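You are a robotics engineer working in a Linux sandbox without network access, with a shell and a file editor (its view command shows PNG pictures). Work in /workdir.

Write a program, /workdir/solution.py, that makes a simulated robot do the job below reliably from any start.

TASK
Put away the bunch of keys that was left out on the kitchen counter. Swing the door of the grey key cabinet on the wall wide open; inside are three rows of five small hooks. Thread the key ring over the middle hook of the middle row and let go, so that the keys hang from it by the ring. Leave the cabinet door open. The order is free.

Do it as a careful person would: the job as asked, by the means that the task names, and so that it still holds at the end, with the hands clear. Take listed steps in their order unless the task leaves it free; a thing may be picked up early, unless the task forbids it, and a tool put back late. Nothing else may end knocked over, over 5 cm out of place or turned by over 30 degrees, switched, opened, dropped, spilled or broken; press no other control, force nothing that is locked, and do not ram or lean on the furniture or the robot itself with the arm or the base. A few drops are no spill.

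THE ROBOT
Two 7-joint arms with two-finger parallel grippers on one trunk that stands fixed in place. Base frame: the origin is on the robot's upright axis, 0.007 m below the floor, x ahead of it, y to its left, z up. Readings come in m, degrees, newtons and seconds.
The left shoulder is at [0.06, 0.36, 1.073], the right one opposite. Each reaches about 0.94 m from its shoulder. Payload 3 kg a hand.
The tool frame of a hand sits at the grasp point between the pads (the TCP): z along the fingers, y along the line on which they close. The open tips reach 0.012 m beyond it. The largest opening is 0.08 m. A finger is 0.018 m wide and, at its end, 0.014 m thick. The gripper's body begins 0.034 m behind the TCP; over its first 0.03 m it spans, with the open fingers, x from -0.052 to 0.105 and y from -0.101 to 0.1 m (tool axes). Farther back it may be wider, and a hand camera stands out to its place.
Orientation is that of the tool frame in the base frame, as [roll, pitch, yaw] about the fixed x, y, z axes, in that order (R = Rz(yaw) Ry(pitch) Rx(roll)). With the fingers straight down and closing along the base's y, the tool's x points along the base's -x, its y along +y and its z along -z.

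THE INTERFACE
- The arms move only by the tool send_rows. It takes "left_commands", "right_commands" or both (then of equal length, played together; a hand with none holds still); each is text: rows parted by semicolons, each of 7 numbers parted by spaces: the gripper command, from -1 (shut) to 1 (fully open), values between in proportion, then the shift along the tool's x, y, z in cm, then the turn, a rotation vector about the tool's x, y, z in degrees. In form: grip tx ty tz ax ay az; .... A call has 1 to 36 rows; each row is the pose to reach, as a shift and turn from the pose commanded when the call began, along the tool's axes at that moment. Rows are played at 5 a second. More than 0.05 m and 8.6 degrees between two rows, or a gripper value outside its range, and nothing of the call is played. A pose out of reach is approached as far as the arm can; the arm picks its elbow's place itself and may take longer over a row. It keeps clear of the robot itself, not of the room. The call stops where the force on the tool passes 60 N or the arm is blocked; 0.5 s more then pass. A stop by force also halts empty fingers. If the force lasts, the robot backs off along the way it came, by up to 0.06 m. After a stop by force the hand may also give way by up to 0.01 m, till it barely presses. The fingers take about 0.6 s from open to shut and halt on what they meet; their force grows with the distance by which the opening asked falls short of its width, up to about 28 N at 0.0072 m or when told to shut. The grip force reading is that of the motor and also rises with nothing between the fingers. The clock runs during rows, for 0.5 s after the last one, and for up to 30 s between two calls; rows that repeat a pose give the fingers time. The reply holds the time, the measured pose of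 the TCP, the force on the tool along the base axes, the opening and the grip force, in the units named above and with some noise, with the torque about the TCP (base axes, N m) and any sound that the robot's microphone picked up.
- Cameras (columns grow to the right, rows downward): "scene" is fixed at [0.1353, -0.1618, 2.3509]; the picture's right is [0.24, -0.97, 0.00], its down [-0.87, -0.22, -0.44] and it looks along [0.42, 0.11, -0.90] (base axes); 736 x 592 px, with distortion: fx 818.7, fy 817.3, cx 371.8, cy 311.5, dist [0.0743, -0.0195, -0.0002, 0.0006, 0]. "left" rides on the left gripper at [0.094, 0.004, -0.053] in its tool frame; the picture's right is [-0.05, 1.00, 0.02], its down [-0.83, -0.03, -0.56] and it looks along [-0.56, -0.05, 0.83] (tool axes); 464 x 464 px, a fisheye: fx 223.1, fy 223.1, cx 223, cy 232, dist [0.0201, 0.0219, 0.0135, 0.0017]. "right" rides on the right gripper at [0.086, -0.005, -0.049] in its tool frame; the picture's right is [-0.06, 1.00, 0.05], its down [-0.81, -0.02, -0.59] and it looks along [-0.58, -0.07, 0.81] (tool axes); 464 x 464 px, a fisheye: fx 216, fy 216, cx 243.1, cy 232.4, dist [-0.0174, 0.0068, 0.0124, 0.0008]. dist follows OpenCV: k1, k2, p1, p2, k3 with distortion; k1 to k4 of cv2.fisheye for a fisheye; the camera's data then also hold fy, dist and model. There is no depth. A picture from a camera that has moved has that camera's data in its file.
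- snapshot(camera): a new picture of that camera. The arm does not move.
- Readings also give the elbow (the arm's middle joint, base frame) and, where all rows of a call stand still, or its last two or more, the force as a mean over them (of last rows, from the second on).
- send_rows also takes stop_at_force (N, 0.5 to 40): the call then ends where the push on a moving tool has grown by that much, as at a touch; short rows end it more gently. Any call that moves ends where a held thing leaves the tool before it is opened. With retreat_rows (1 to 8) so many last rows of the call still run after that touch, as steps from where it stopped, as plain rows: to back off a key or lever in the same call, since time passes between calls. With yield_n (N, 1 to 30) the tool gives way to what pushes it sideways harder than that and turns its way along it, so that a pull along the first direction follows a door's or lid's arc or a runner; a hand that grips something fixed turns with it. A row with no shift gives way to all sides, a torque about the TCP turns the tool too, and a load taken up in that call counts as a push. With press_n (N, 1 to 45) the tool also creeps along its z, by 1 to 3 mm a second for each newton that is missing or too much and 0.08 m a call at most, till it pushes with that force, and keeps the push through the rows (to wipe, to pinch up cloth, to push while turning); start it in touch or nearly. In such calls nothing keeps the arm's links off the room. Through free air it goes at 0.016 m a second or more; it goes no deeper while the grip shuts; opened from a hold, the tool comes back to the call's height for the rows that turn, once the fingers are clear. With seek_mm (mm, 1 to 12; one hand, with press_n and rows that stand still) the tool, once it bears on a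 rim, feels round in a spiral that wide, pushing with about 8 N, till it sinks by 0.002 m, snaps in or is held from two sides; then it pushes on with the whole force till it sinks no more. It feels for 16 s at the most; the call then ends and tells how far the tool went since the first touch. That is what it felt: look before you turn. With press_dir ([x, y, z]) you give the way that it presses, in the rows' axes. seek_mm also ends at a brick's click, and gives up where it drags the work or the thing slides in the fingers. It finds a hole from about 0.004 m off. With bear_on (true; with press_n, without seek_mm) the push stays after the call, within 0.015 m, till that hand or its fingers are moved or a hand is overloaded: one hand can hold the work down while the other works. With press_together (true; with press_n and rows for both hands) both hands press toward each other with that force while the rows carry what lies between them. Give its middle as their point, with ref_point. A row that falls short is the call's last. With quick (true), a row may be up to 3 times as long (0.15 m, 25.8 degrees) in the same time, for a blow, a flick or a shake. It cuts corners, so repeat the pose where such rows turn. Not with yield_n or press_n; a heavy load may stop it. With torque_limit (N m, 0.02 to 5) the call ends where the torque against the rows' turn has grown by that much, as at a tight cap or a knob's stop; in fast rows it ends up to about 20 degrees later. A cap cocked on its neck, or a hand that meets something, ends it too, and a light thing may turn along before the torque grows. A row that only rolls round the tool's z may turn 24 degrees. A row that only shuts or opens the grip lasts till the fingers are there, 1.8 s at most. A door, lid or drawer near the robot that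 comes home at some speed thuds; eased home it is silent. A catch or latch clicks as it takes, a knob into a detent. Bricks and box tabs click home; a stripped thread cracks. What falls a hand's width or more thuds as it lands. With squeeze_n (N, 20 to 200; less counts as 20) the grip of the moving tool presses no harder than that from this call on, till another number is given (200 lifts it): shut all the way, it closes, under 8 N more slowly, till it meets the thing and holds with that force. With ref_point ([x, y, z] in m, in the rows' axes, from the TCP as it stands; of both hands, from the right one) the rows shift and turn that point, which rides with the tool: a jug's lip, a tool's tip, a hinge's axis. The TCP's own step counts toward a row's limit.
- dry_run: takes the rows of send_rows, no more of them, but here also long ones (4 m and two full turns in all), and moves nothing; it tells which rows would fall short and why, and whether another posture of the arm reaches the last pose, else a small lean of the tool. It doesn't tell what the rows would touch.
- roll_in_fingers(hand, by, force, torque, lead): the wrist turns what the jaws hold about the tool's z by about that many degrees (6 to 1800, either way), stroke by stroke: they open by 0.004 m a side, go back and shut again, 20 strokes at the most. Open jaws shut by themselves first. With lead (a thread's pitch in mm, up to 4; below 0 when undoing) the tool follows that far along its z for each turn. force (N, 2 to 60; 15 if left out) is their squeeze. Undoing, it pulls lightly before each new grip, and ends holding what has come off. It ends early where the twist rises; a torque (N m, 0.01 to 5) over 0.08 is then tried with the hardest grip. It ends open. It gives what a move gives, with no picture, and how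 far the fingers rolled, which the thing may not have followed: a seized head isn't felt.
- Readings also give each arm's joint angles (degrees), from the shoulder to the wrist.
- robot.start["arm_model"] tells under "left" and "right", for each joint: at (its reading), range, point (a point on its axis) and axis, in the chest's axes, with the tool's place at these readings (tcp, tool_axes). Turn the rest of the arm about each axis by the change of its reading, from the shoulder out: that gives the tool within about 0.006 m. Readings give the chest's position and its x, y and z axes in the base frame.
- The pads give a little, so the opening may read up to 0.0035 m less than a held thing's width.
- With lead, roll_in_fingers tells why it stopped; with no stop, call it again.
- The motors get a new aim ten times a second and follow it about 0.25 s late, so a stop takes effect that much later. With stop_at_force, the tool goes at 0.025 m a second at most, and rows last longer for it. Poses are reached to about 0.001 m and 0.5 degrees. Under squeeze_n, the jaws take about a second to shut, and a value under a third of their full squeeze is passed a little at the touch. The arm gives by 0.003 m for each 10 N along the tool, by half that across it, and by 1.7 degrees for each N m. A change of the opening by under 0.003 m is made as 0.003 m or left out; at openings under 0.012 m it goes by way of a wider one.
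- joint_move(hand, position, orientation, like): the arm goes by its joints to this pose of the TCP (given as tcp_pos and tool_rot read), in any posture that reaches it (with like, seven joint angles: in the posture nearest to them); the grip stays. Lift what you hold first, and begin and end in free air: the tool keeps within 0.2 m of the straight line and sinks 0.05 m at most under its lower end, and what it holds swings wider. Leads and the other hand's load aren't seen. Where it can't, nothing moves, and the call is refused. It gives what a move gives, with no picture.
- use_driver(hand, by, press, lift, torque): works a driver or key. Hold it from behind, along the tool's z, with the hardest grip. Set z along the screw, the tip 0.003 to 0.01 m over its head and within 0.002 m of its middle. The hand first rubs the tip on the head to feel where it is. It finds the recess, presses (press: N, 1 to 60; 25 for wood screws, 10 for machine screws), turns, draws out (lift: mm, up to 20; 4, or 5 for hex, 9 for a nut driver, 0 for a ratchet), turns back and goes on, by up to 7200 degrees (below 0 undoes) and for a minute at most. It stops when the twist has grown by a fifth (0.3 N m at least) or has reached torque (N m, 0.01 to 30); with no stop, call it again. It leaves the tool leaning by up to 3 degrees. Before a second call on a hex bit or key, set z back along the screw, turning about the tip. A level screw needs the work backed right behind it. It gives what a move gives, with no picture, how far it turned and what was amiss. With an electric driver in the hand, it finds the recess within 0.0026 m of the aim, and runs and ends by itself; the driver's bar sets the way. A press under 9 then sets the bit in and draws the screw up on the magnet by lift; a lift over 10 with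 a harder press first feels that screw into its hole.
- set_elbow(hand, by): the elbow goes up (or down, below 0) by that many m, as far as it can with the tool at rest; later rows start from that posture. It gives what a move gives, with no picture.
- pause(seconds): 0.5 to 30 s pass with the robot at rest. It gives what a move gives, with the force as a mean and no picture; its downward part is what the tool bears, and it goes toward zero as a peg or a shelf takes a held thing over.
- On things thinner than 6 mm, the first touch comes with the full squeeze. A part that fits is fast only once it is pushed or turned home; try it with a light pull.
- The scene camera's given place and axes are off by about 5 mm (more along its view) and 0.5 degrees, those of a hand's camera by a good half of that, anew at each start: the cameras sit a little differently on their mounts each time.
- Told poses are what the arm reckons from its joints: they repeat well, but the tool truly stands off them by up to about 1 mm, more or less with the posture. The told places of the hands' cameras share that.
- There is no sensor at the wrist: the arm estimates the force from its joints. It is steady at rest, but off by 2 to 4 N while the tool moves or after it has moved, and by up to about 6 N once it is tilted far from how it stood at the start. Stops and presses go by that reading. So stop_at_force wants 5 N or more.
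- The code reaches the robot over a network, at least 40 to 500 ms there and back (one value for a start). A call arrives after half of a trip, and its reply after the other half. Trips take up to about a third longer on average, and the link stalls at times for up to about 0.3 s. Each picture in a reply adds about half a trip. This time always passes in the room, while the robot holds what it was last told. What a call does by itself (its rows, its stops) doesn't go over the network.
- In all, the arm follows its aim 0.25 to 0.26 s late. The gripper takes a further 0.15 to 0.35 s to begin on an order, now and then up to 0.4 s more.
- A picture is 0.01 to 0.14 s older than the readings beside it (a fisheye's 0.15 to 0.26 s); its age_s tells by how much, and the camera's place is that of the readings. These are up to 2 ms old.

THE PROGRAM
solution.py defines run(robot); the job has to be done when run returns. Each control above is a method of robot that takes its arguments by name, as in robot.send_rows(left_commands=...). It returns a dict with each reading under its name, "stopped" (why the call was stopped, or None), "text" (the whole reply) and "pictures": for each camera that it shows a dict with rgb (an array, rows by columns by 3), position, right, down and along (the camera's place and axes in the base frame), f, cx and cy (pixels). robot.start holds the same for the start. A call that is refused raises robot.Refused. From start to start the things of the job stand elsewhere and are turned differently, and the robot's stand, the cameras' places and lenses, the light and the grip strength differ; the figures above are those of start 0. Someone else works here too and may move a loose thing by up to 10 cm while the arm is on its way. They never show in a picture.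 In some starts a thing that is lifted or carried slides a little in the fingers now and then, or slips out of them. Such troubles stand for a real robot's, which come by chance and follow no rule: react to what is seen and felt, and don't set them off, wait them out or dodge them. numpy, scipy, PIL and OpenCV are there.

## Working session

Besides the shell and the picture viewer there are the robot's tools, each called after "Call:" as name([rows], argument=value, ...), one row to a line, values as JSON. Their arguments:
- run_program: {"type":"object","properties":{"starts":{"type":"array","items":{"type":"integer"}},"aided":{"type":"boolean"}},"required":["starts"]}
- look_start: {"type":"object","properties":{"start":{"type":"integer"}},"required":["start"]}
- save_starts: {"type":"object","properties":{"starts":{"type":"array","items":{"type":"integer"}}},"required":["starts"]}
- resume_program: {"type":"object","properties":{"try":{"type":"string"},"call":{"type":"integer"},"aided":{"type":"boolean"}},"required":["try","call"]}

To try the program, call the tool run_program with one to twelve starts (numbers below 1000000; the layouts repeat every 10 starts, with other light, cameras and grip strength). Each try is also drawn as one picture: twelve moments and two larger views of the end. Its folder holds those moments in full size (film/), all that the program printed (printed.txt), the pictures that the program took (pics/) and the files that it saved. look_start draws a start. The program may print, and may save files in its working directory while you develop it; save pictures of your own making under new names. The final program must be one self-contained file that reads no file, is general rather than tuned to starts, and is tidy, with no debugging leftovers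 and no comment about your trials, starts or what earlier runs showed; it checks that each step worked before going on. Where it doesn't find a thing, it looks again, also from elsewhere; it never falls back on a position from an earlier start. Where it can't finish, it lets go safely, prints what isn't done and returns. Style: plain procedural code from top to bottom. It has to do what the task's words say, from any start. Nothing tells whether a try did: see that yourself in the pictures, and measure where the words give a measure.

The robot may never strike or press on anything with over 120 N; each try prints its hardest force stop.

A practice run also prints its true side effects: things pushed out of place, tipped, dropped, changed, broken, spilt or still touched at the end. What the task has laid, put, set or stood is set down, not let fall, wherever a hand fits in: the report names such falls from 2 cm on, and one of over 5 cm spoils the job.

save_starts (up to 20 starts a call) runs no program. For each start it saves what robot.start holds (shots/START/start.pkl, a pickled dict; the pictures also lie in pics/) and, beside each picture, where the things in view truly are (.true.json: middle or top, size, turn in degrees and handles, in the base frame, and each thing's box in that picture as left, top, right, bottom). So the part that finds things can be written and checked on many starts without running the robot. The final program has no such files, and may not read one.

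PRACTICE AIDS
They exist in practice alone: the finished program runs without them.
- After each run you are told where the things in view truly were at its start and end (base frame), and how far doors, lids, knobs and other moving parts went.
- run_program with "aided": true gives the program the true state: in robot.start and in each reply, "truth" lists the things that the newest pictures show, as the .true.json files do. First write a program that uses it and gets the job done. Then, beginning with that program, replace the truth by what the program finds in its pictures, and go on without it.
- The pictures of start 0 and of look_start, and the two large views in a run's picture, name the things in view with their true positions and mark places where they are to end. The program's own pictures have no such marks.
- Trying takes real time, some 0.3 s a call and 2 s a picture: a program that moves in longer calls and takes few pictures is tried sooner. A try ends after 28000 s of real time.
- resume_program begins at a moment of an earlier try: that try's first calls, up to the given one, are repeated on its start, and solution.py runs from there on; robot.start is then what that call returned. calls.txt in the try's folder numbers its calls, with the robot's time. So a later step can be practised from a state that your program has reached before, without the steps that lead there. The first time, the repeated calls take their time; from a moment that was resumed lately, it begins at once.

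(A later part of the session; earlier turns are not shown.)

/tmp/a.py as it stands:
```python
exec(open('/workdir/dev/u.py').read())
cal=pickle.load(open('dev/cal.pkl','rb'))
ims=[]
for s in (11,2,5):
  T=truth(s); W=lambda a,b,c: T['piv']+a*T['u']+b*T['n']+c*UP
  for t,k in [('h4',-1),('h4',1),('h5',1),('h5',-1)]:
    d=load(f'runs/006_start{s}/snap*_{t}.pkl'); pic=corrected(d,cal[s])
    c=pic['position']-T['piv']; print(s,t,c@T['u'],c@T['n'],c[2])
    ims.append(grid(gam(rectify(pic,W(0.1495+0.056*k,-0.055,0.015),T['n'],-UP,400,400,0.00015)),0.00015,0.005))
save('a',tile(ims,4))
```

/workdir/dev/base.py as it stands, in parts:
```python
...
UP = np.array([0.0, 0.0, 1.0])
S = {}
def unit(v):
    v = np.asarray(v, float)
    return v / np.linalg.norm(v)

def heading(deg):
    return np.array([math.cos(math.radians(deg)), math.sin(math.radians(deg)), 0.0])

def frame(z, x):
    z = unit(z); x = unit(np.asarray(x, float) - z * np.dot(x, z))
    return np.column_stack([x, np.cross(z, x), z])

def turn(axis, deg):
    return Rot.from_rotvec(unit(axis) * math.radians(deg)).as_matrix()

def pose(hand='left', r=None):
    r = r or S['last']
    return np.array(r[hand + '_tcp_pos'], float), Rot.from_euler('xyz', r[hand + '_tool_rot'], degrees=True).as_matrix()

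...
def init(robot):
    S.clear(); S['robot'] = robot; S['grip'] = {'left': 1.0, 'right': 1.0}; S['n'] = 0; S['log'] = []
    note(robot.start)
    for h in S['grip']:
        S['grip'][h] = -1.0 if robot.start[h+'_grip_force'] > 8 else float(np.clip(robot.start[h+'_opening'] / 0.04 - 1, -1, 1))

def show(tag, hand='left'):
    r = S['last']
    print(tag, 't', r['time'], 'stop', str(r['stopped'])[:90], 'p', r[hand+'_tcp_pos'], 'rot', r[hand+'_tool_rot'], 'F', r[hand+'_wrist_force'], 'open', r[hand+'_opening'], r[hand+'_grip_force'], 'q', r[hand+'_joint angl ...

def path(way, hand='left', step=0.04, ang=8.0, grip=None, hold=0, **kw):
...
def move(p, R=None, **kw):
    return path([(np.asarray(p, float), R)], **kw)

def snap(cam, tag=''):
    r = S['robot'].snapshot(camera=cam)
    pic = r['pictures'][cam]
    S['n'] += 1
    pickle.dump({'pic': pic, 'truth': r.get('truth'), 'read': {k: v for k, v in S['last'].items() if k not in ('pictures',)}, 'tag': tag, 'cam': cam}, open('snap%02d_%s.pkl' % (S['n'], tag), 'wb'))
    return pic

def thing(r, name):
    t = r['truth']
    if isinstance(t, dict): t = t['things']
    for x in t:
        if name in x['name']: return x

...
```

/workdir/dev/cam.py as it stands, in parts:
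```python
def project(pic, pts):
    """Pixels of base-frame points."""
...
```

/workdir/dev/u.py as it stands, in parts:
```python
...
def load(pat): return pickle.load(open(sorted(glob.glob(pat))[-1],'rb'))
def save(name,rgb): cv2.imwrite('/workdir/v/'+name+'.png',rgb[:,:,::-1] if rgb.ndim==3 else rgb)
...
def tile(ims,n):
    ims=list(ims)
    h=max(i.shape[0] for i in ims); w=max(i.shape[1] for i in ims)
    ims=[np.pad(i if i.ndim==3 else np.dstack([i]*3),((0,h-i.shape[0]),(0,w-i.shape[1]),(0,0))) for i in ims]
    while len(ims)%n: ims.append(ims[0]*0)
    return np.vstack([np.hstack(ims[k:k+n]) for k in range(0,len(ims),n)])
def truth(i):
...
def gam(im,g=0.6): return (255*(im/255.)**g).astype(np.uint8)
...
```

View /workdir/v/a.png

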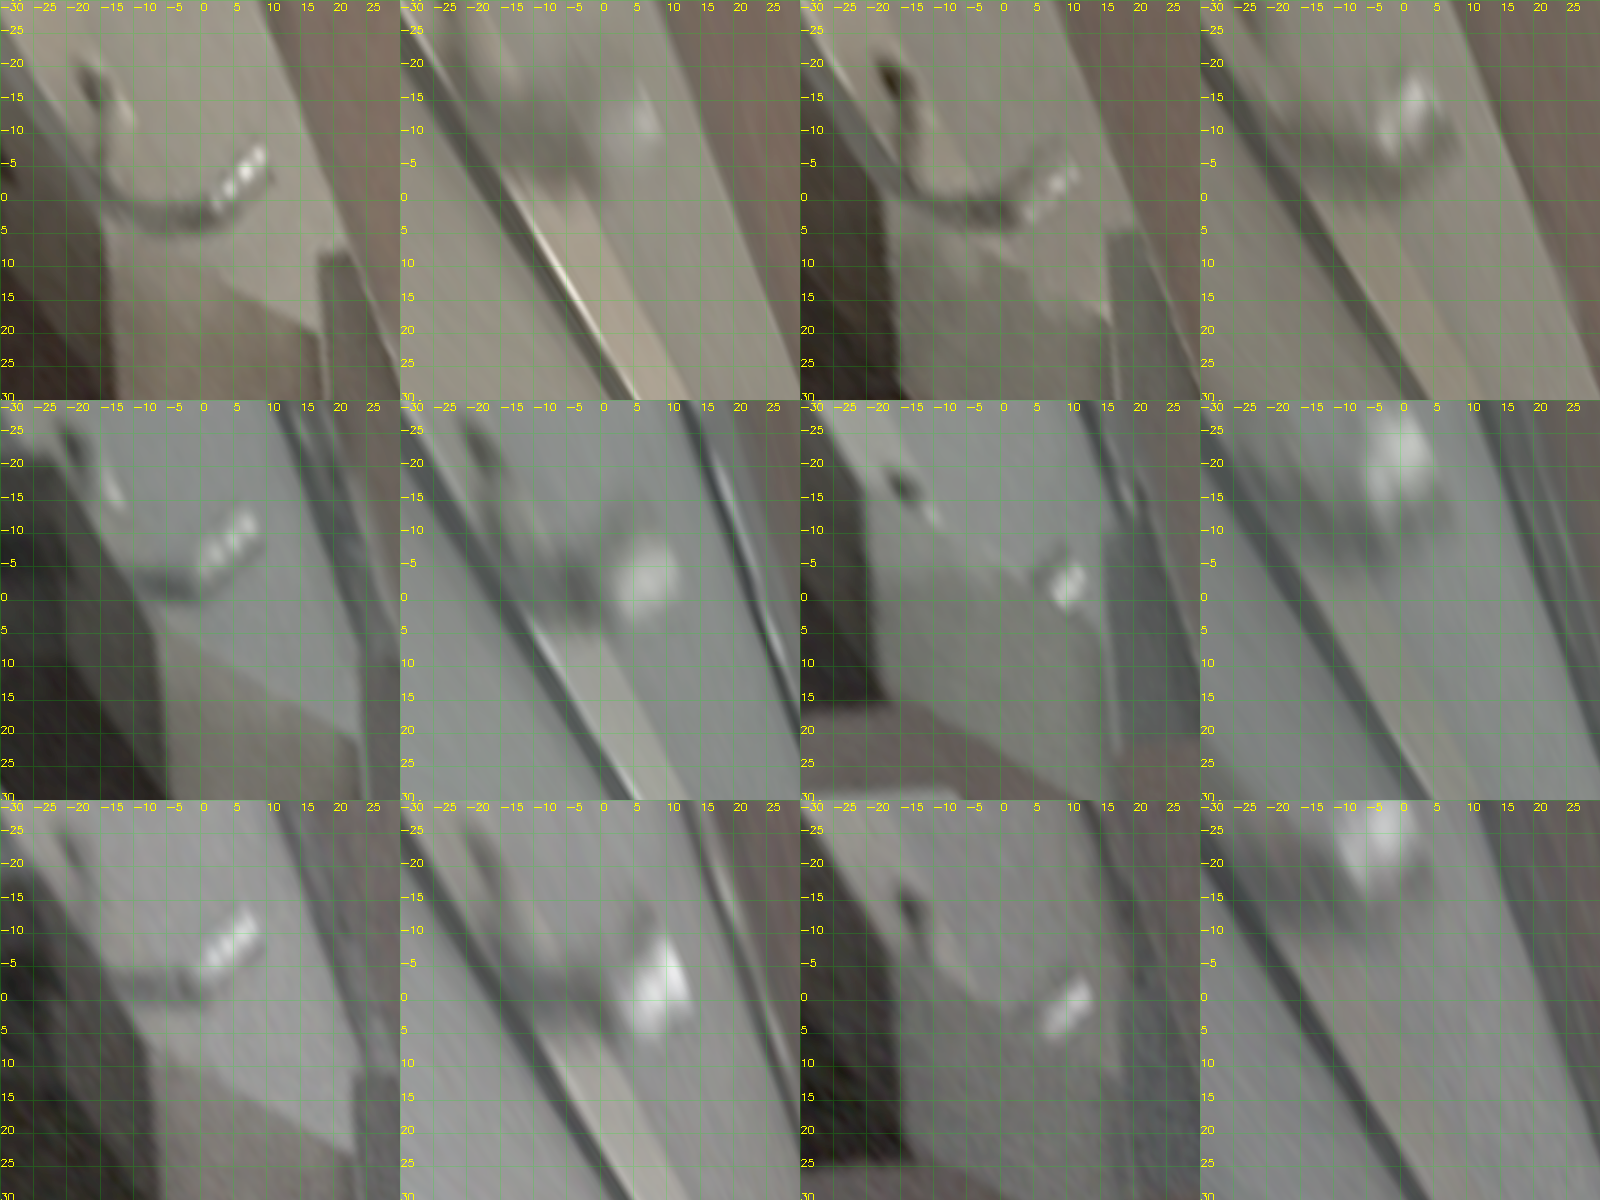

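```bash
cd /workdir; sed -i "s/\[('h4',-1),('h4',1),('h5',1),('h5',-1)\]/[('h7',-1),('h7',1),('h6',1),('h6',-1)]/" /tmp/a.py; python3 /tmp/a.py
```

```text
11 h7 0.1734161305453245 0.018935515502395348 -0.019279190363374
11 h7 0.1734161305453245 0.018935515502395348 -0.019279190363374
11 h6 0.13284289875121966 0.019908277685887106 -0.020521454169459163
11 h6 0.13284289875121966 0.019908277685887106 -0.020521454169459163
2 h7 0.16870204424131144 0.018563920177233233 -0.019613167401583365
2 h7 0.16870204424131144 0.018563920177233233 -0.019613167401583365
2 h6 0.12816255529033338 0.017107564159269895 -0.020515095976624043
2 h6 0.12816255529033338 0.017107564159269895 -0.020515095976624043
5 h7 0.16929141137656625 0.018411917280899828 -0.021401756707532638
5 h7 0.16929141137656625 0.018411917280899828 -0.021401756707532638
5 h6 0.1297034145139935 0.01851976927086651 -0.021504369609618212
5 h6 0.1297034145139935 0.01851976927086651 -0.021504369609618212
```

View /workdir/v/a.png

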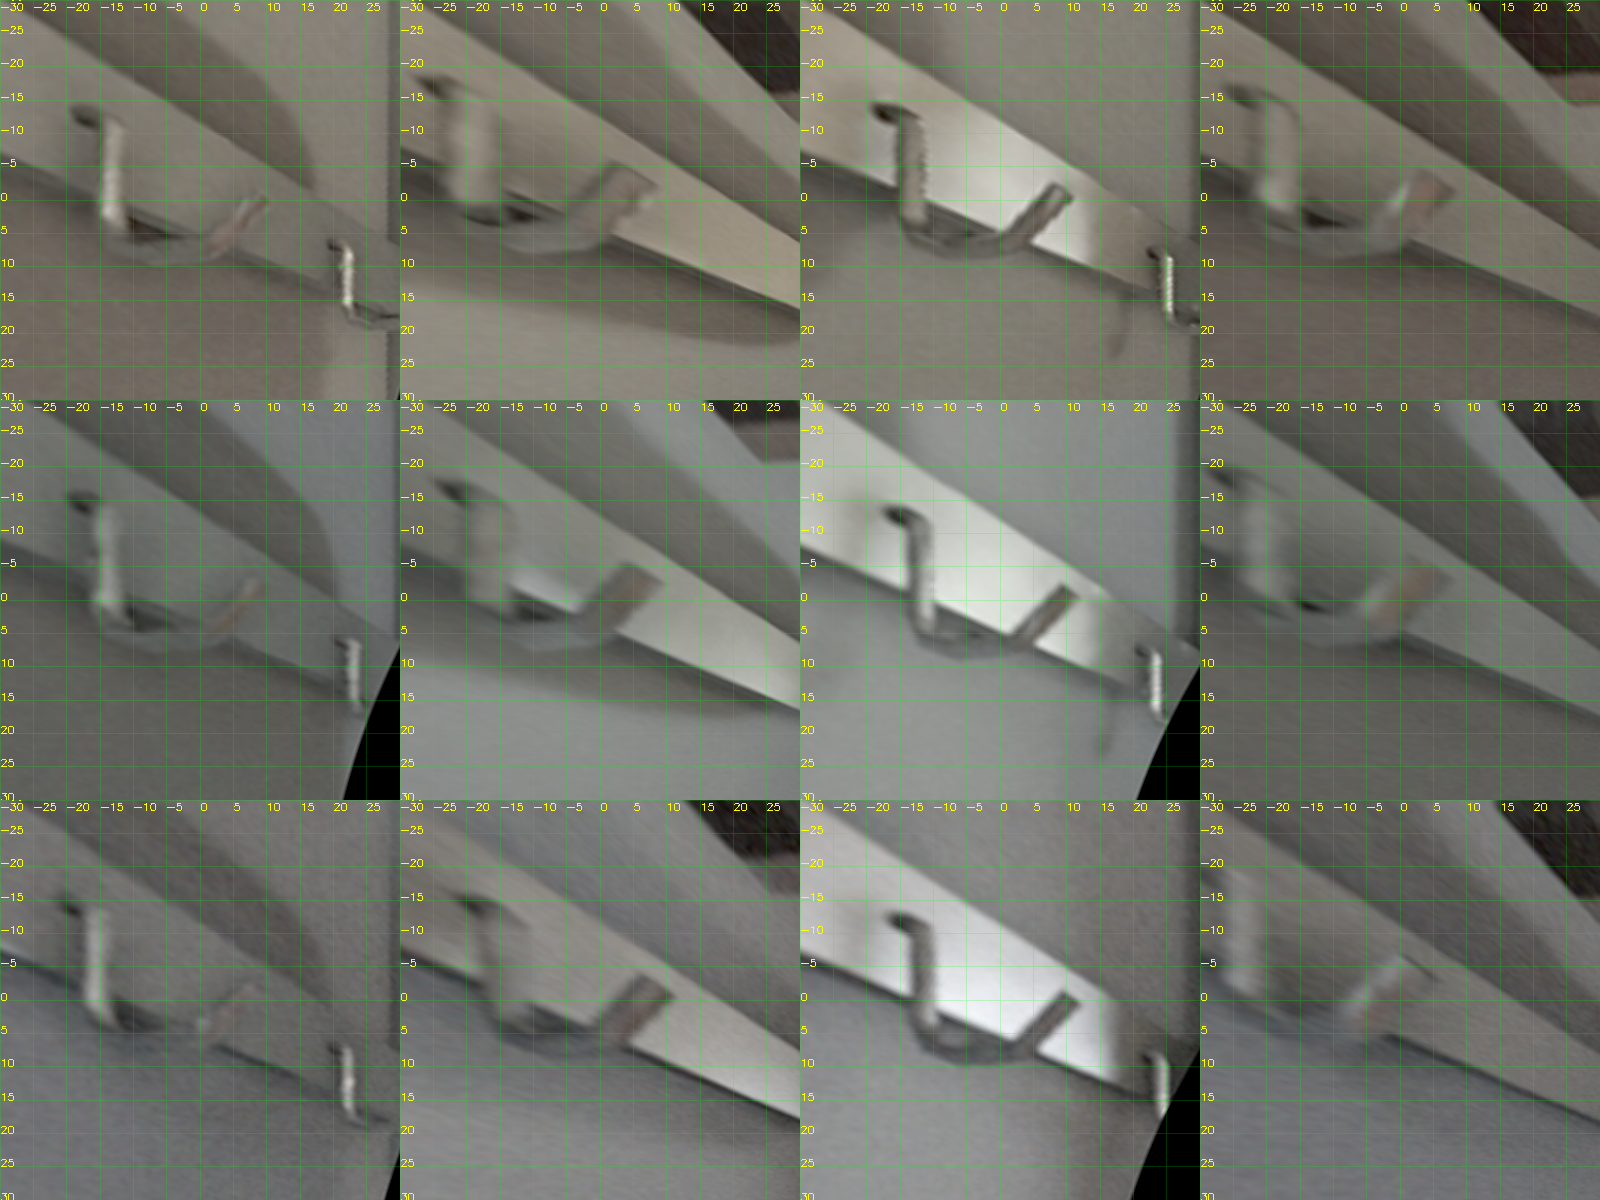

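```bash
cd /workdir; cat > /tmp/a.py <<'E'
exec(open('/workdir/dev/u.py').read())
ims=[]
for p in ['004_start1/snap*_v1','004_start1/snap*_v2','004_start2/snap*_v2','004_start2/snap*_v5','003_start1/snap*_shut','003_start2/snap*_lift','006_start11/snap*_k1','006_start11/snap*_k6','006_start5/snap*_k5']:
    d=load(f'runs/{p}.pkl'); ims.append(d['pic']['rgb'])
    if 'v2' in p: print(d['truth'])
save('a',tile(ims,3))
for i in range(10):
    T=truth(i)
    f=lambda p:np.array([(p-T['piv'])@T['u'],(p-T['piv'])@T['n'],(p-T['piv'])[2]])
    print(i,T['piv'],round(math.degrees(math.atan2(T['u'][1],T['u'][0]))),'L',f(np.array([.06,.36,1.073])),'R',f(np.array([.06,-.36,1.073])),'K',f(np.array(T['keys']['centre'])),T['keys']['centre'])
E
python3 /tmp/a.py
```

```text
[{'name': 'key cabinet door', 'centre': [0.718, 0.075, 1.297], 'handles': [[0.686, 0.178, 1.262]], 'moves': 'turns', 'axis': [0.0, 0.0, -1.0], 'pivot': [0.809, -0.044, 1.298], 'now': 100.1, 'shut_open': [0.0, 105.0]}, {'name': 'bunch of keys', 'centre': [0.673, -0.126, 1.301], 'size': [0.07, 0.064, 0.007], 'yaw': 136.0, 'tilt': 60, 'foot_top_z': [1.268, 1.333]}, {'name': 'middle third key hook', 'top': [0.742, -0.189, 1.306], 'size': [0.006, 0.009], 'yaw': -136.0}, {'name': 'microwave time dial', 'centre': [0.961, 0.116, 1.064], 'handles': [[0.959, 0.115, 1.064]], 'moves': 'turns', 'axis': [0.71, 0.7, 0.0], 'pivot': [0.969, 0.124, 1.064], 'now': -0.0, 'shut_open': [0.0, 330.0]}]
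[{'name': 'key cabinet door', 'centre': [0.742, 0.144, 1.301], 'handles': [[0.706, 0.245, 1.265]], 'moves': 'turns', 'axis': [0.0, 0.0, -1.0], 'pivot': [0.837, 0.028, 1.301], 'now': 100.2, 'shut_open': [0.0, 105.0]}, {'name': 'bunch of keys', 'centre': [0.706, -0.058, 1.304], 'size': [0.07, 0.064, 0.007], 'yaw': 141.0, 'tilt': 79, 'foot_top_z': [1.269, 1.34]}, {'name': 'middle third key hook', 'top': [0.775, -0.119, 1.31], 'size': [0.006, 0.009], 'yaw': -133.0}]
0 [ 0.841 -0.075  1.307] -136 L [ 0.2574  0.8561 -0.234 ] R [ 0.7589  0.3395 -0.234 ] K [-0.1018  0.2384 -0.362 ] [0.748, 0.167, 0.945]
1 [ 0.809 -0.044  1.298] -135 L [ 0.2467  0.8145 -0.225 ] R [ 0.7541  0.3037 -0.225 ] K [-0.1086  0.308  -0.363 ] [0.669, 0.251, 0.935]
2 [0.837 0.028 1.301] -133 L [ 0.2866  0.7949 -0.228 ] R [ 0.8135  0.3041 -0.228 ] K [-0.1119  0.2408 -0.363 ] [0.737, 0.274, 0.938]
3 [0.822 0.02  1.294] -128 L [ 0.2064  0.8085 -0.221 ] R [ 0.7709  0.3616 -0.221 ] K [-0.1089  0.2942 -0.363 ] [0.659, 0.288, 0.931]
4 [ 0.808 -0.181  1.306] -141 L [ 0.2409  0.8911 -0.233 ] R [ 0.694   0.3316 -0.233 ] K [-0.1197  0.2814 -0.362 ] [0.724, 0.113, 0.944]
5 [ 0.814 -0.036  1.306] -138 L [ 0.2999  0.7971 -0.233 ] R [ 0.7786  0.2593 -0.233 ] K [-0.1216  0.272  -0.362 ] [0.724, 0.248, 0.944]
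6 [ 0.794 -0.049  1.291] -138 L [ 0.2682  0.7963 -0.218 ] R [ 0.7524  0.2634 -0.218 ] K [-0.1238  0.282  -0.363 ] [0.696, 0.243, 0.928]
7 [ 0.794 -0.076  1.305] -134 L [ 0.1905  0.8322 -0.232 ] R [ 0.7119  0.3356 -0.232 ] K [-0.0914  0.1244 -0.362 ] [0.767, 0.076, 0.943]
8 [0.673 0.527 1.308] -92 L [ 0.1893  0.6065 -0.235 ] R [ 0.9088  0.5801 -0.235 ] K [-0.1078  0.143  -0.363 ] [0.534, 0.64, 0.945]
9 [ 0.844 -0.108  1.307] -139 L [ 0.2803  0.869  -0.234 ] R [ 0.7554  0.3279 -0.234 ] K [-0.1078  0.1622 -0.362 ] [0.818, 0.085, 0.945]
```

View /workdir/v/a.png

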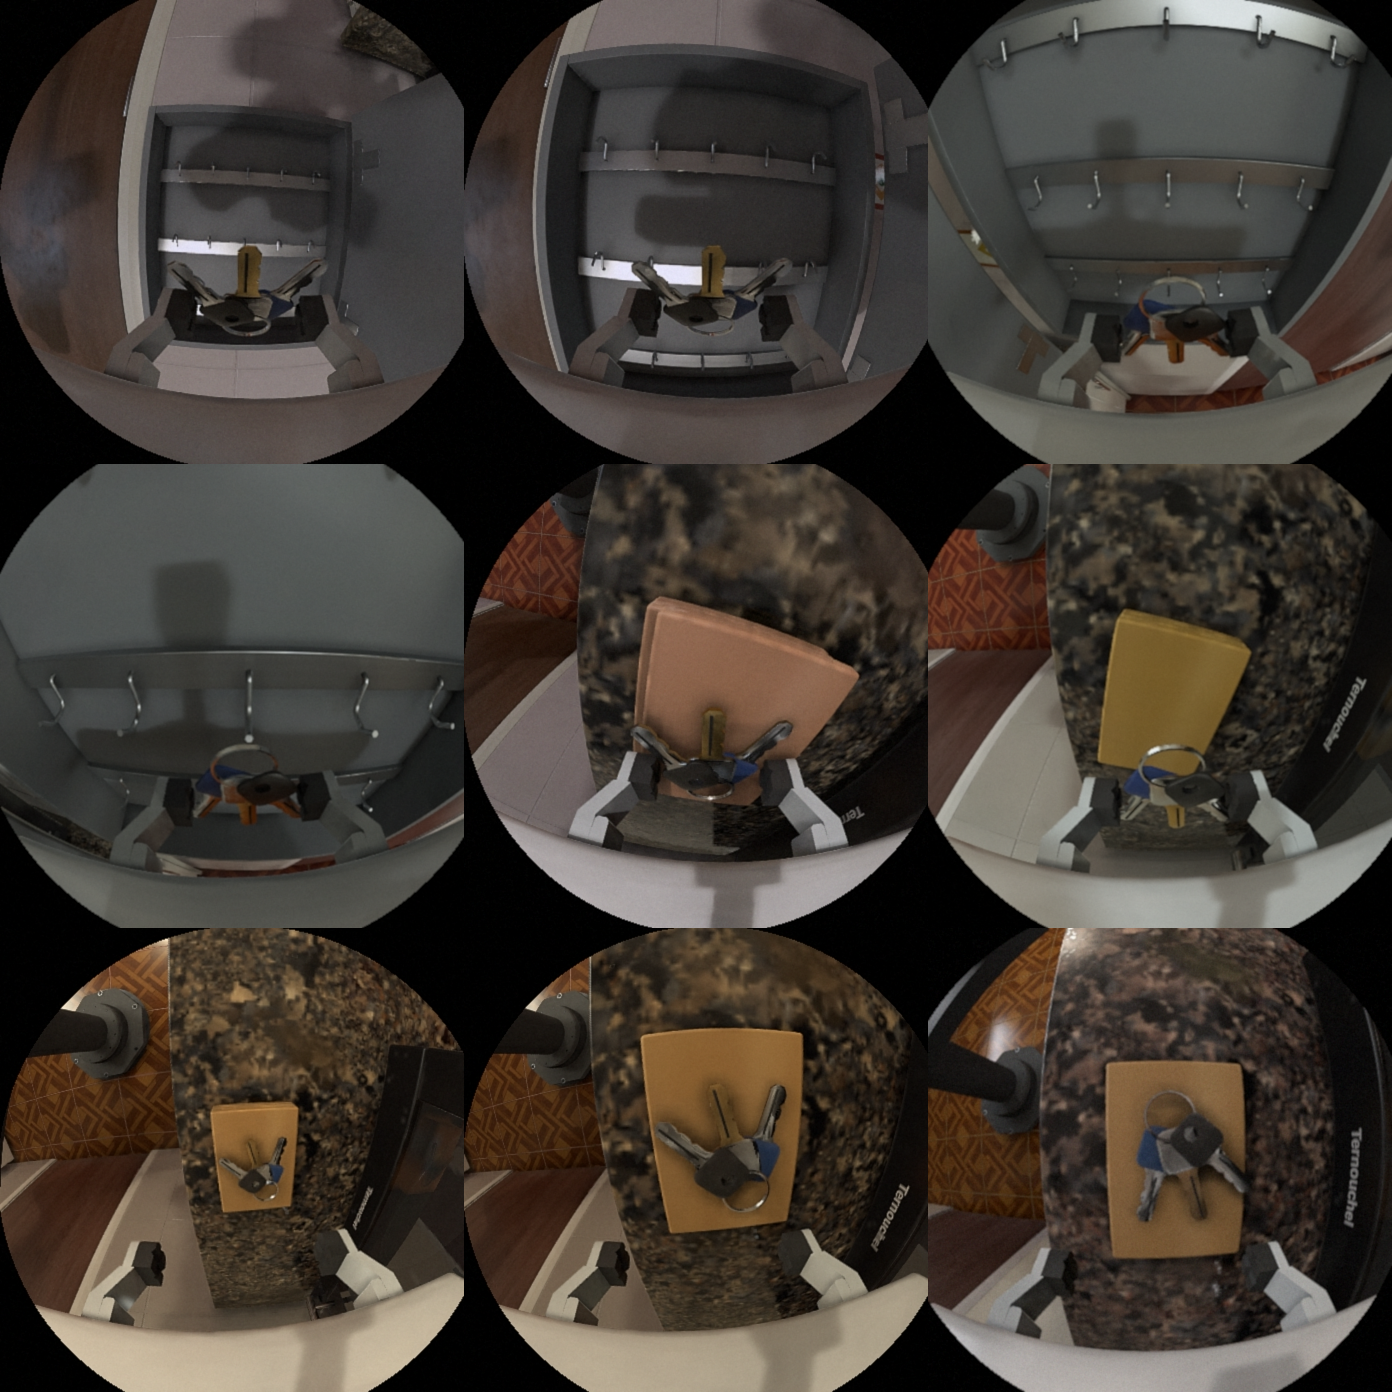

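```bash
cd /workdir; cat > dev/e5.py <<'E'

def run(robot):
    init(robot)
    keys = thing(robot.start, 'bunch'); door = thing(robot.start, 'door')
    piv = np.array(door['pivot']); knob = np.array(door['handles'][0])
    u = turn(UP, door['now'] + 5.87) @ unit((knob - piv) * [1, 1, 0])
    n = np.cross(u, UP)
    def W(a, b, c): return piv + a * u + b * n + c * UP
    def room(p): p = np.array(p) - piv; return np.round([p @ u, p @ n, p[2]], 4)
    def facing(d, pitch, up=-1): return frame(d * math.cos(math.radians(pitch)) - UP * math.sin(math.radians(pitch)), UP * up + d * up)
    def inhand(h, tag):
        r = robot.snapshot(camera=h); t = thing(r, 'bunch'); p, R = pose(h)
        S['n'] += 1
        pickle.dump({'pic': r['pictures'][h], 'truth': r.get('truth'), 'read': {k: v for k, v in S['last'].items() if k != 'pictures'}, 'tag': tag, 'cam': h}, open('snap%02d_%s.pkl' % (S['n'], tag), 'wb'))
        show(tag, h); print('     elbow', room(S['last'][h + '_elbow']), 'tcp', room(p))
        if t: print('     keys in tool', np.round(R.T @ (t['centre'] - p) * 1000, 1), 'room', room(t['centre']), t['yaw'], t.get('tilt'), t.get('foot_top_z')); return R.T @ (t['centre'] - p)
    X = np.array([1., 0, 0]); Y = np.array([0., 1, 0])
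    move([0.22, -0.36, 1.45], frame(-UP, -X), hand='right')
    move([0.38, 0.2, 1.38], facing(heading(-15), 30)); snap('left', 'look')
    def at(a):
        T = turn(UP, -(a - door['now']))
        nd = turn(UP, -a) @ n
        return piv + T @ (knob - piv), facing(-nd, 35), nd
    p, R, nd = at(door['now'])
    move(p + nd * 0.14 + UP * 0.08 - np.cross(UP, nd) * 0.06, R, hold=1); snap('left', 'd2')
    move(p + nd * 0.03, R)
    move(p, R, stop_at_force=8)
    move(p, R, grip=-1, hold=2)
    path([at(b)[:2] for b in np.linspace(door['now'], 50, 20)[1:]])
    p, R, nd = at(50)
    move(p, R, grip=1, hold=2)
    move(p + nd * 0.06, R)
    R2 = facing(-n, 30)
    path([(W(0.1, 0.36, 0), R2), (W(0.27, 0.30, 0.03), R2)], hold=1); snap('left', 'c1')
    path([(W(0.36, 0.24, 0.03), turn(UP, 20) @ R2)], hold=1); snap('left', 'c2')
    k = np.array(keys['centre']); ex = heading(keys['yaw'])
    side = np.sign(ex @ n)
    R = frame(-UP, ex * side)
    g = k - ex * 0.004
    path([(W(0.3, 0.34, 0), R2), (W(0.1, 0.36, -0.05), R2), (W(-0.07, 0.27, -0.17), facing(-n, 100))], hold=1, grip=0.7); snap('left', 'k0')
    path([(g + UP * 0.09 + u * 0.015, R)], hold=1); snap('left', 'k1')
    path([(g + UP * 0.025 + u * 0.005, R)], hold=1, step=0.015); snap('left', 'k2')
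    move(g + UP * 0.002 + u * 0.005, R, stop_at_force=5, step=0.002)
    p, _ = pose()
    move(p + UP * 0.0003, R, grip=-1, hold=2); inhand('left', 'shut')
    move(g + UP * 0.05, R, step=0.01); inhand('left', 'lift')
    over = np.linalg.norm(W(0.15, -0.055, 0.01) - [0.06, 0.36, 1.073]) > 0.915
    up = -1 if over else -side
    R2 = facing(-n, 30, up)
    path([(g + UP * 0.15, R), (W(0.0, 0.36, -0.1), facing(-n, 60))])
    path([(W(0.2, 0.33, 0), facing(-n, 45) @ turn(UP, 90 if up > 0 else 0))])
    path([(W(0.33, 0.30, 0), R2)])
    move(W(0.33, 0.11, 0), R2); inhand('left', 'in')
    def ins(a):
        return W(0.26 * math.cos(math.radians(a)) + 0.108, 0.26 * math.sin(math.radians(a)) - 0.08, 0), R2
    path([ins(b) for b in np.linspace(45, 98, 30)]); kc = inhand('left', 'push')
    H = 'left'; rx = -side
    if over:
        move(W(0.2, 0.33, 0), R2)
        M = np.array([0.40, 0.0, 1.25])
        RL = frame(-Y, -UP)
        move(M - RL @ kc, RL); kc = inhand('left', 'offer')
        RR = frame(Y, UP)
        p, RL = pose('left')
        t = p + RL @ (kc + [0.024 * side, 0, 0])
        move(t - Y * 0.12, RR, hand='right'); inhand('right', 'o1')
        move(t - Y * 0.05, RR, hand='right'); inhand('right', 'o2')
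        move(t - Y * 0.025, RR, hand='right'); inhand('right', 'o3')
        move(t, RR, hand='right', stop_at_force=6, step=0.004); inhand('right', 'o4'); inhand('left', 'o4l')
        move(t, RR, hand='right', grip=-1, hold=3); inhand('right', 'o5'); snap('scene', 'o5s')
        move(pose()[0], None, grip=1, hold=3); inhand('right', 'o6')
        move(pose()[0] + Y * 0.1, None, step=0.02)
        move([0.25, 0.36, 1.3], facing(heading(-30), 45)); inhand('right', 'o7')
        H = 'right'; rx = side
    ring = lambda kc: kc + [0.0265 * rx, 0, 0]
    R = facing(-n, 30 if rx < 0 else 10, rx)
    seat = W(0.1495, -0.057, 0.007); tip = W(0.1495, -0.044, 0.0145); bend = W(0.1495, -0.052, 0.007)
    move(seat + n * 0.25 + u * 0.05, R, hand=H); kc = inhand(H, 't0')
    def ring_at(p, **kw): return move(p - R @ ring(kc), R, hand=H, hold=1, **kw)
    ring_at(tip + n * 0.12); kc = inhand(H, 't1')
    ring_at(tip + n * 0.05 - UP * 0.03 * rx + u * 0.02); kc = inhand(H, 't2')
    ring_at(tip + n * 0.02 + UP * 0.004, step=0.01); kc = inhand(H, 't3')
    ring_at(tip, step=0.004, stop_at_force=5); inhand(H, 't4')
    ring_at(bend + UP * 0.001, step=0.004, stop_at_force=5); inhand(H, 't5')
    ring_at(seat - UP * 0.003, step=0.004, stop_at_force=5); inhand(H, 't6')
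    move(pose(H)[0], None, hand=H, grip=1, hold=5); inhand(H, 'open')
    move(pose(H)[0] + n * 0.04, None, hand=H, step=0.005); inhand(H, 'back')
    move(pose(H)[0] + n * 0.06, None, hand=H); inhand(H, 'back2')
E
cat dev/base.py dev/e5.py > solution.py
```

```text
(no output)
```

Call:
run_program(starts=[4,3,6], aided=true)

```text
start 4: the program crashed; ended at 71 s after 35 calls; force stops 0; side effects: jug was pushed out of place; house keys is still touched; picture: runs/007_start4/film.png
truly, at the start (base frame, m): key cabinet door middle [0.696, -0.281, 1.306], turned to 0.0 degrees (shut 0.0, open 105.0); bunch of keys middle [0.724, 0.113, 0.944], turned 124.0 degrees; middle third key hook top [0.727, -0.318, 1.315], turned -141.0 degrees
truly, at the end (base frame, m): key cabinet door middle [0.733, -0.051, 1.306], turned to 101.5 degrees (shut 0.0, open 105.0); bunch of keys middle [0.402, -0.002, 1.251], turned 153.0 degrees; middle third key hook top [0.727, -0.318, 1.315], turned -141.0 degrees
truly, parts that move: key cabinet door turns from 0 (shut) to 105 (open) degrees: 0 at the start, 0 to 101.5 on the way, 101.5 at the end; microwave door turns from 0 (shut) to 100 (open) degrees: 0 at the start, 0 to 0 on the way, 0 at the end; microwave time dial turns from 0 (shut) to 330 (open) degrees: -0 at the start, -0 to -0 on the way, -0 at the end; microwave stop button slides from 0 (shut) to 2 (open) mm: -0 at the start, -0 to -0 on the way, -0 at the end; microwave start button slides from 0 (shut) to 2 (open) mm: -0 at the start, -0 to -0 on the way, -0 at the end; microwave turntable turns from 0 (shut) to 90 (open) degrees: 0 at the start, 0 to 0 on the way, 0 at the end; coffee machine switch turns from -7 (shut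) to 7 (open) degrees: -7 at the start, -7 to -7 on the way, -7 at the end; right counter cupboard door turns from 0 (shut) to 94 (open) degrees: 0 at the start, 0 to 0 on the way, 0 at the end
shut t 46.3 stop None p [0.722, 0.1062, 0.9524] rot [-180.0, 0.1, 124.0] F [2.6, -0.6, 2.2] open 0.0493 33.8 q [9.1, 35.9, 15.0, 85.7, -10.1, 59.7, -29.5]
     elbow [ 0.0904  0.6908 -0.0237] tcp [-0.1139  0.2773 -0.3536]
     keys in tool [ 4.8 -0.4  8.4] room [-0.114   0.2822 -0.362 ] 125.0 1 [0.94, 0.948]
lift t 49.1 stop None p [0.7263, 0.1095, 0.9933] rot [-179.7, -0.3, 124.0] F [1.8, 0.8, -1.8] open 0.0493 34.2 q [8.9, 34.4, 15.3, 81.8, -9.4, 65.5, -30.4]
     elbow [ 0.0928  0.6956 -0.0168] tcp [-0.1193  0.2772 -0.3127]
     keys in tool [ 4.7 -0.7  8.3] room [-0.119  0.282 -0.321] 125.0 0 [0.981, 0.988]
in t 58.3 stop None p [0.4832, -0.3028, 1.3057] rot [-179.8, 60.0, 129.3] F [6.4, 3.3, -1.1] open 0.0493 34.3 q [-77.9, -25.9, 126.7, 86.1, 30.5, 18.8, -10.7]
     elbow [0.3416 0.7256 0.03  ] tcp [ 3.291e-01  1.097e-01 -3.000e-04]
     keys in tool [ 4.6 -1.1  9.4] room [ 0.3302  0.1039 -0.009 ] 131.0 60 [1.265, 1.329]
push t 65.8 stop None p [0.6405, -0.0895, 1.3065] rot [-179.9, 60.0, 129.2] F [4.8, 4.2, -0.4] open 0.0493 34.3 q [-96.8, -11.1, 131.3, 96.5, 51.1, 23.2, -49.2]
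     elbow [0.2492 0.7615 0.0671] tcp [0.0726 0.1765 0.0005]
     keys in tool [ 4.8 -0.9  8.6] room [ 0.0735  0.1714 -0.008 ] 131.0 60 [1.266, 1.33]
STOP t 70.9 stop stopped in row 7 (left hand): the arm was blocked; the commanded pose is now the measured  p [0.4024, 0.0067, 1.2555] rot [-165.7, 89.6, 105.1] F [6.0, 5.0, 0.6] open 0.0493 33.4 q [-62.8, 79.8, 108.1, 150.2, -37.5, 0.4, -31.7]
Traceback (most recent call last):
  File "solution.py", line 144, in run
    move(M - RL @ kc, RL); kc = inhand('left', 'offer')
    ~~~~^^^^^^^^^^^^^^^^^
  File "solution.py", line 64, in move
    return path([(np.asarray(p, float), R)], **kw)
  File "solution.py", line 58, in path
    if 'stop_at_force' not in kw: show('STOP', hand); raise RuntimeError(r['stopped'])
                                                      ^^^^^^^^^^^^^^^^^^^^^^^^^^^^^^^^
RuntimeError: stopped in row 7 (left hand): the arm was blocked; the commanded pose is now the measured one

start 3: the program crashed; ended at 56 s after 29 calls; force stops 0; side effects: house keys on the floor; picture: runs/007_start3/film.png
truly, at the start (base frame, m): key cabinet door middle [0.699, -0.066, 1.294], turned to 19.4 degrees (shut 0.0, open 105.0); bunch of keys middle [0.659, 0.288, 0.931], turned -64.0 degrees
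truly, at the end (base frame, m): key cabinet door middle [0.673, 0.008, 1.294], turned to 49.6 degrees (shut 0.0, open 105.0); bunch of keys middle [0.524, -0.237, 0.034], turned -136.0 degrees; middle third key hook top [0.772, -0.132, 1.303], turned -129.0 degrees
truly, parts that move: key cabinet door turns from 0 (shut) to 105 (open) degrees: 19.4 at the start, 19.4 to 49.7 on the way, 49.6 at the end; microwave door turns from 0 (shut) to 100 (open) degrees: 0 at the start, 0 to 0 on the way, 0 at the end; microwave time dial turns from 0 (shut) to 330 (open) degrees: -0 at the start, -0 to -0 on the way, -0 at the end; microwave stop button slides from 0 (shut) to 2 (open) mm: -0 at the start, -0 to -0 on the way, -0 at the end; microwave start button slides from 0 (shut) to 2 (open) mm: -0 at the start, -0 to -0 on the way, -0 at the end; microwave turntable turns from 0 (shut) to 90 (open) degrees: 0 at the start, 0 to 0 on the way, 0 at the end; coffee machine switch turns from -7 (shut) to 7 (open) degrees: -7 at the start, -7 to -7 on the way, -7 at the end; right counter cupboard door turns from 0 (shut) to 94 (open) degrees: 0 at the start, 0 to 0 on the way, 0 at the end
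shut t 46.0 stop None p [0.654, 0.2875, 0.9409] rot [-179.9, 0.1, 116.1] F [-1.0, -2.0, 4.6] open 0.0478 54.3 q [15.9, 17.7, -9.4, 115.5, 4.2, 47.1, -59.8]
     elbow [0.1277 0.6528 0.055 ] tcp [-0.1055  0.2978 -0.3531]
     keys in tool [-1.8  0.3  9.9] room [-0.1049  0.296  -0.363 ] -65.0 0 [0.928, 0.935]
lift t 48.4 stop None p [0.6571, 0.2917, 0.9803] rot [-179.8, 0.1, 116.1] F [0.2, -0.5, -1.0] open 0.0478 55.0 q [15.6, 14.8, -9.6, 113.2, 3.3, 52.3, -59.6]
     elbow [0.1324 0.6667 0.0637] tcp [-0.1107  0.2979 -0.3137]
     keys in tool [-1.9  0.1  9.3] room [-0.1099  0.2962 -0.323 ] -65.0 0 [0.967, 0.974]
STOP t 56.3 stop stopped in row 3 (left hand): the held thing left the tool; the commanded pose is now the  p [0.4275, 0.0427, 1.2941] rot [134.1, -15.1, 40.4] F [-1.1, -0.8, -0.3] open 0.0 38.1 q [40.8, -36.0, 0.4, 139.3, -8.3, 29.4, -99.4]
Traceback (most recent call last):
  File "solution.py", line 134, in run
    path([(W(0.33, 0.30, 0), R2)])
    ~~~~^^^^^^^^^^^^^^^^^^^^^^^^^^
  File "solution.py", line 58, in path
    if 'stop_at_force' not in kw: show('STOP', hand); raise RuntimeError(r['stopped'])
                                                      ^^^^^^^^^^^^^^^^^^^^^^^^^^^^^^^^
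RuntimeError: stopped in row 3 (left hand): the held thing left the tool; the commanded pose is now the measured one

start 6: the program crashed; ended at 47 s after 25 calls; force stops 0; side effects: none; picture: runs/007_start6/film.png
truly, at the start (base frame, m): key cabinet door middle [0.662, -0.12, 1.291], turned to 16.6 degrees (shut 0.0, open 105.0); bunch of keys middle [0.696, 0.243, 0.928], turned 130.0 degrees; middle third key hook top [0.72, -0.19, 1.299], turned -138.0 degrees
truly, at the end (base frame, m): key cabinet door middle [0.645, -0.035, 1.291], turned to 49.9 degrees (shut 0.0, open 105.0); bunch of keys middle [0.69, 0.243, 0.928], turned 128.0 degrees; middle third key hook top [0.72, -0.19, 1.299], turned -138.0 degrees; blank pine plaque middle [0.693, 0.235, 0.921], turned -45.0 degrees; blank pine plaque middle [0.7, 0.242, 0.913], turned -45.0 degrees; blank pine plaque middle [0.7, 0.242, 0.905], turned 135.0 degrees; microwave door middle [0.809, 0.304, 1.052], turned to 0.0 degrees (shut 0.0, open 100.0); microwave time dial middle [0.953, 0.104, 1.057], turned to -0.0 degrees (shut 0.0, open 330.0); microwave turntable middle [0.95, 0.417, 0.949], turned to 0.0 degrees (shut 0.0, open 90.0); teaspoon middle [0.52, 0.481, 0.908], turned 121.0 degrees; coffee machine switch middle [0.699, 0.574, 0.919], turned to -7.0 degrees (shut -7.0, open 7.0); coffee jug middle [0.701, 0.654, 1.006], turned -138.0 degrees
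truly, parts that move: key cabinet door turns from 0 (shut) to 105 (open) degrees: 16.6 at the start, 16.6 to 49.9 on the way, 49.9 at the end; microwave door turns from 0 (shut) to 100 (open) degrees: 0 at the start, 0 to 0 on the way, 0 at the end; microwave time dial turns from 0 (shut) to 330 (open) degrees: -0 at the start, -0 to -0 on the way, -0 at the end; microwave stop button slides from 0 (shut) to 2 (open) mm: -0 at the start, -0 to -0 on the way, -0 at the end; microwave start button slides from 0 (shut) to 2 (open) mm: -0 at the start, -0 to -0 on the way, -0 at the end; microwave turntable turns from 0 (shut) to 90 (open) degrees: 0 at the start, 0 to 0 on the way, 0 at the end; coffee machine switch turns from -7 (shut) to 7 (open) degrees: -7 at the start, -7 to -7 on the way, -7 at the end; right counter cupboard door turns from 0 (shut) to 94 (open) degrees: 0 at the start, 0 to 0 on the way, 0 at the end
shut t 44.4 stop None p [0.695, 0.2359, 0.9373] rot [-179.8, 0.0, 130.1] F [1.3, -0.3, 3.3] open 0.0488 53.6 q [28.0, 26.6, -18.9, 103.7, 10.9, 51.6, -45.8]
     elbow [0.172  0.6064 0.0301] tcp [-0.1183  0.2774 -0.3537]
     keys in tool [ 4.3 -0.3  9.3] room [-0.1182  0.2817 -0.363 ] 130.0 0 [0.925, 0.932]
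STOP t 46.9 stop stopped in row 5 (left hand): the held thing left the tool; the commanded pose is now the  p [0.6972, 0.2403, 0.974] rot [-179.7, 0.0, 130.1] F [1.3, 0.7, -0.4] open 0.0112 0.0 q [27.8, 24.0, -19.3, 101.7, 9.6, 56.0, -45.3]
Traceback (most recent call last):
  File "solution.py", line 128, in run
    move(g + UP * 0.05, R, step=0.01); inhand('left', 'lift')
    ~~~~^^^^^^^^^^^^^^^^^^^^^^^^^^^^^
  File "solution.py", line 64, in move
    return path([(np.asarray(p, float), R)], **kw)
  File "solution.py", line 58, in path
    if 'stop_at_force' not in kw: show('STOP', hand); raise RuntimeError(r['stopped'])
                                                      ^^^^^^^^^^^^^^^^^^^^^^^^^^^^^^^^
RuntimeError: stopped in row 5 (left hand): the held thing left the tool; the commanded pose is now the measured one
```

View /workdir/runs/007_start3/film.png

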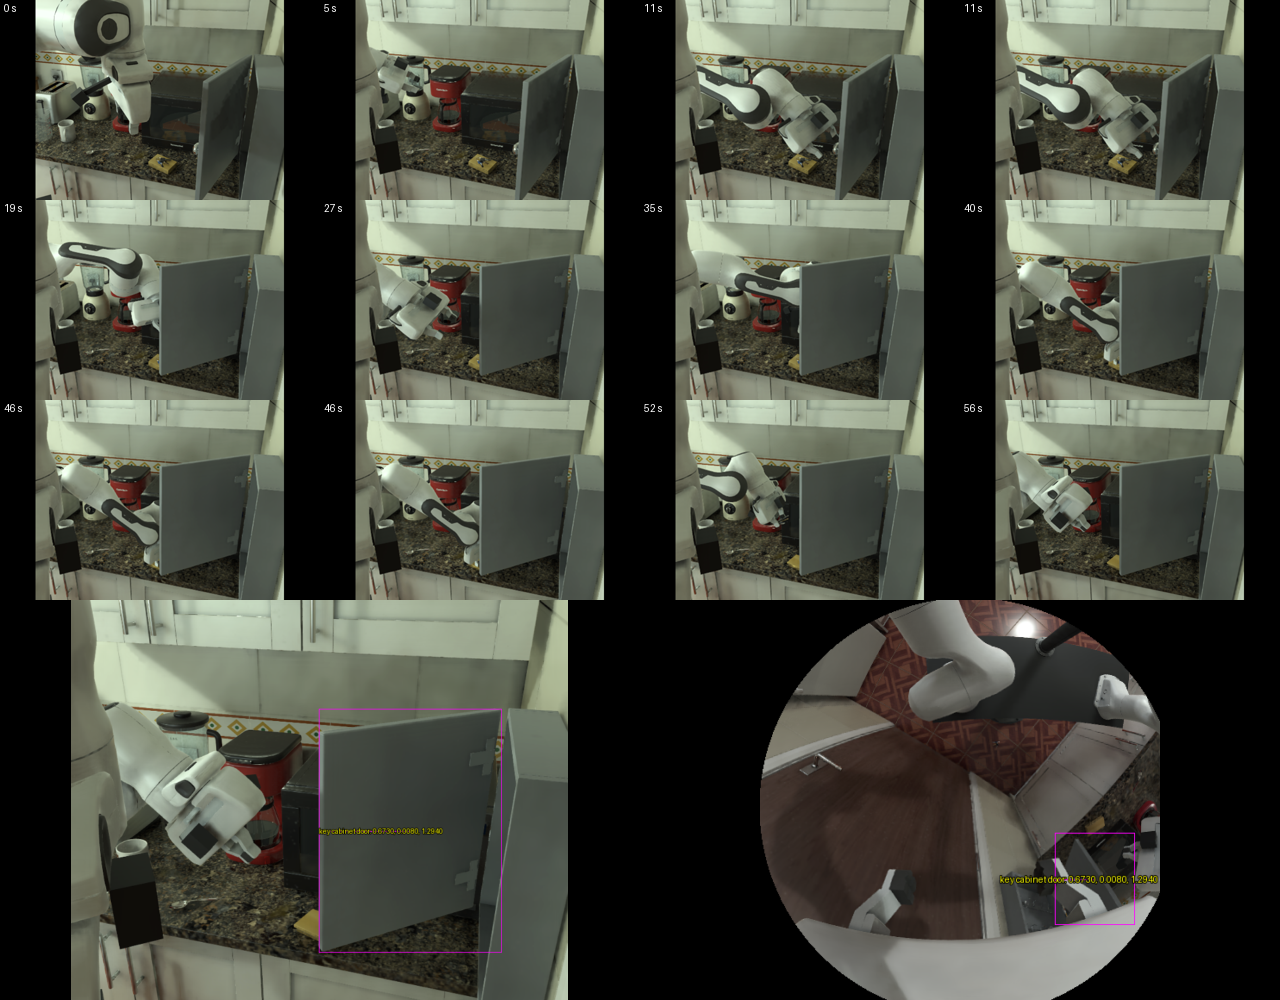

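```bash
cd /workdir; tail -8 runs/007_start3/calls.txt | cut -c1-300; tail -5 runs/007_start6/calls.txt | cut -c1-300; ls runs/007_start6; cat > /tmp/a.py <<'E'
exec(open('/workdir/dev/u.py').read())
ims=[]
for p in ['007_start3/snap*_lift','007_start6/snap*_shut','007_start4/snap*_lift','007_start4/snap*_push']:
    d=load(f'runs/{p}.pkl'); pp,R=pose('left',d['read']); c=project(d['pic'],pp).astype(int)
    ims.append(cv2.resize(gam(d['pic']['rgb'][c[1]-80:c[1]+50,c[0]-100:c[0]+100]),None,fx=4,fy=4,interpolation=cv2.INTER_CUBIC))
save('a',tile(ims,2))
E
python3 /tmp/a.py
```

```text
22 43.7 s send_rows
23 46.0 s send_rows
24 46.3 s snapshot
25 48.4 s send_rows
26 48.8 s snapshot
27 51.5 s send_rows
28 54.8 s send_rows
29 56.3 s send_rows
21 38.9 s snapshot
22 42.3 s send_rows
23 44.4 s send_rows
24 44.8 s snapshot
25 46.9 s send_rows
calls.txt
film
film.png
pics
printed.txt
snap01_look.pkl
snap02_d2.pkl
snap03_c1.pkl
snap04_c2.pkl
snap05_k0.pkl
snap06_k1.pkl
snap07_k2.pkl
snap08_shut.pkl
solution.py
```

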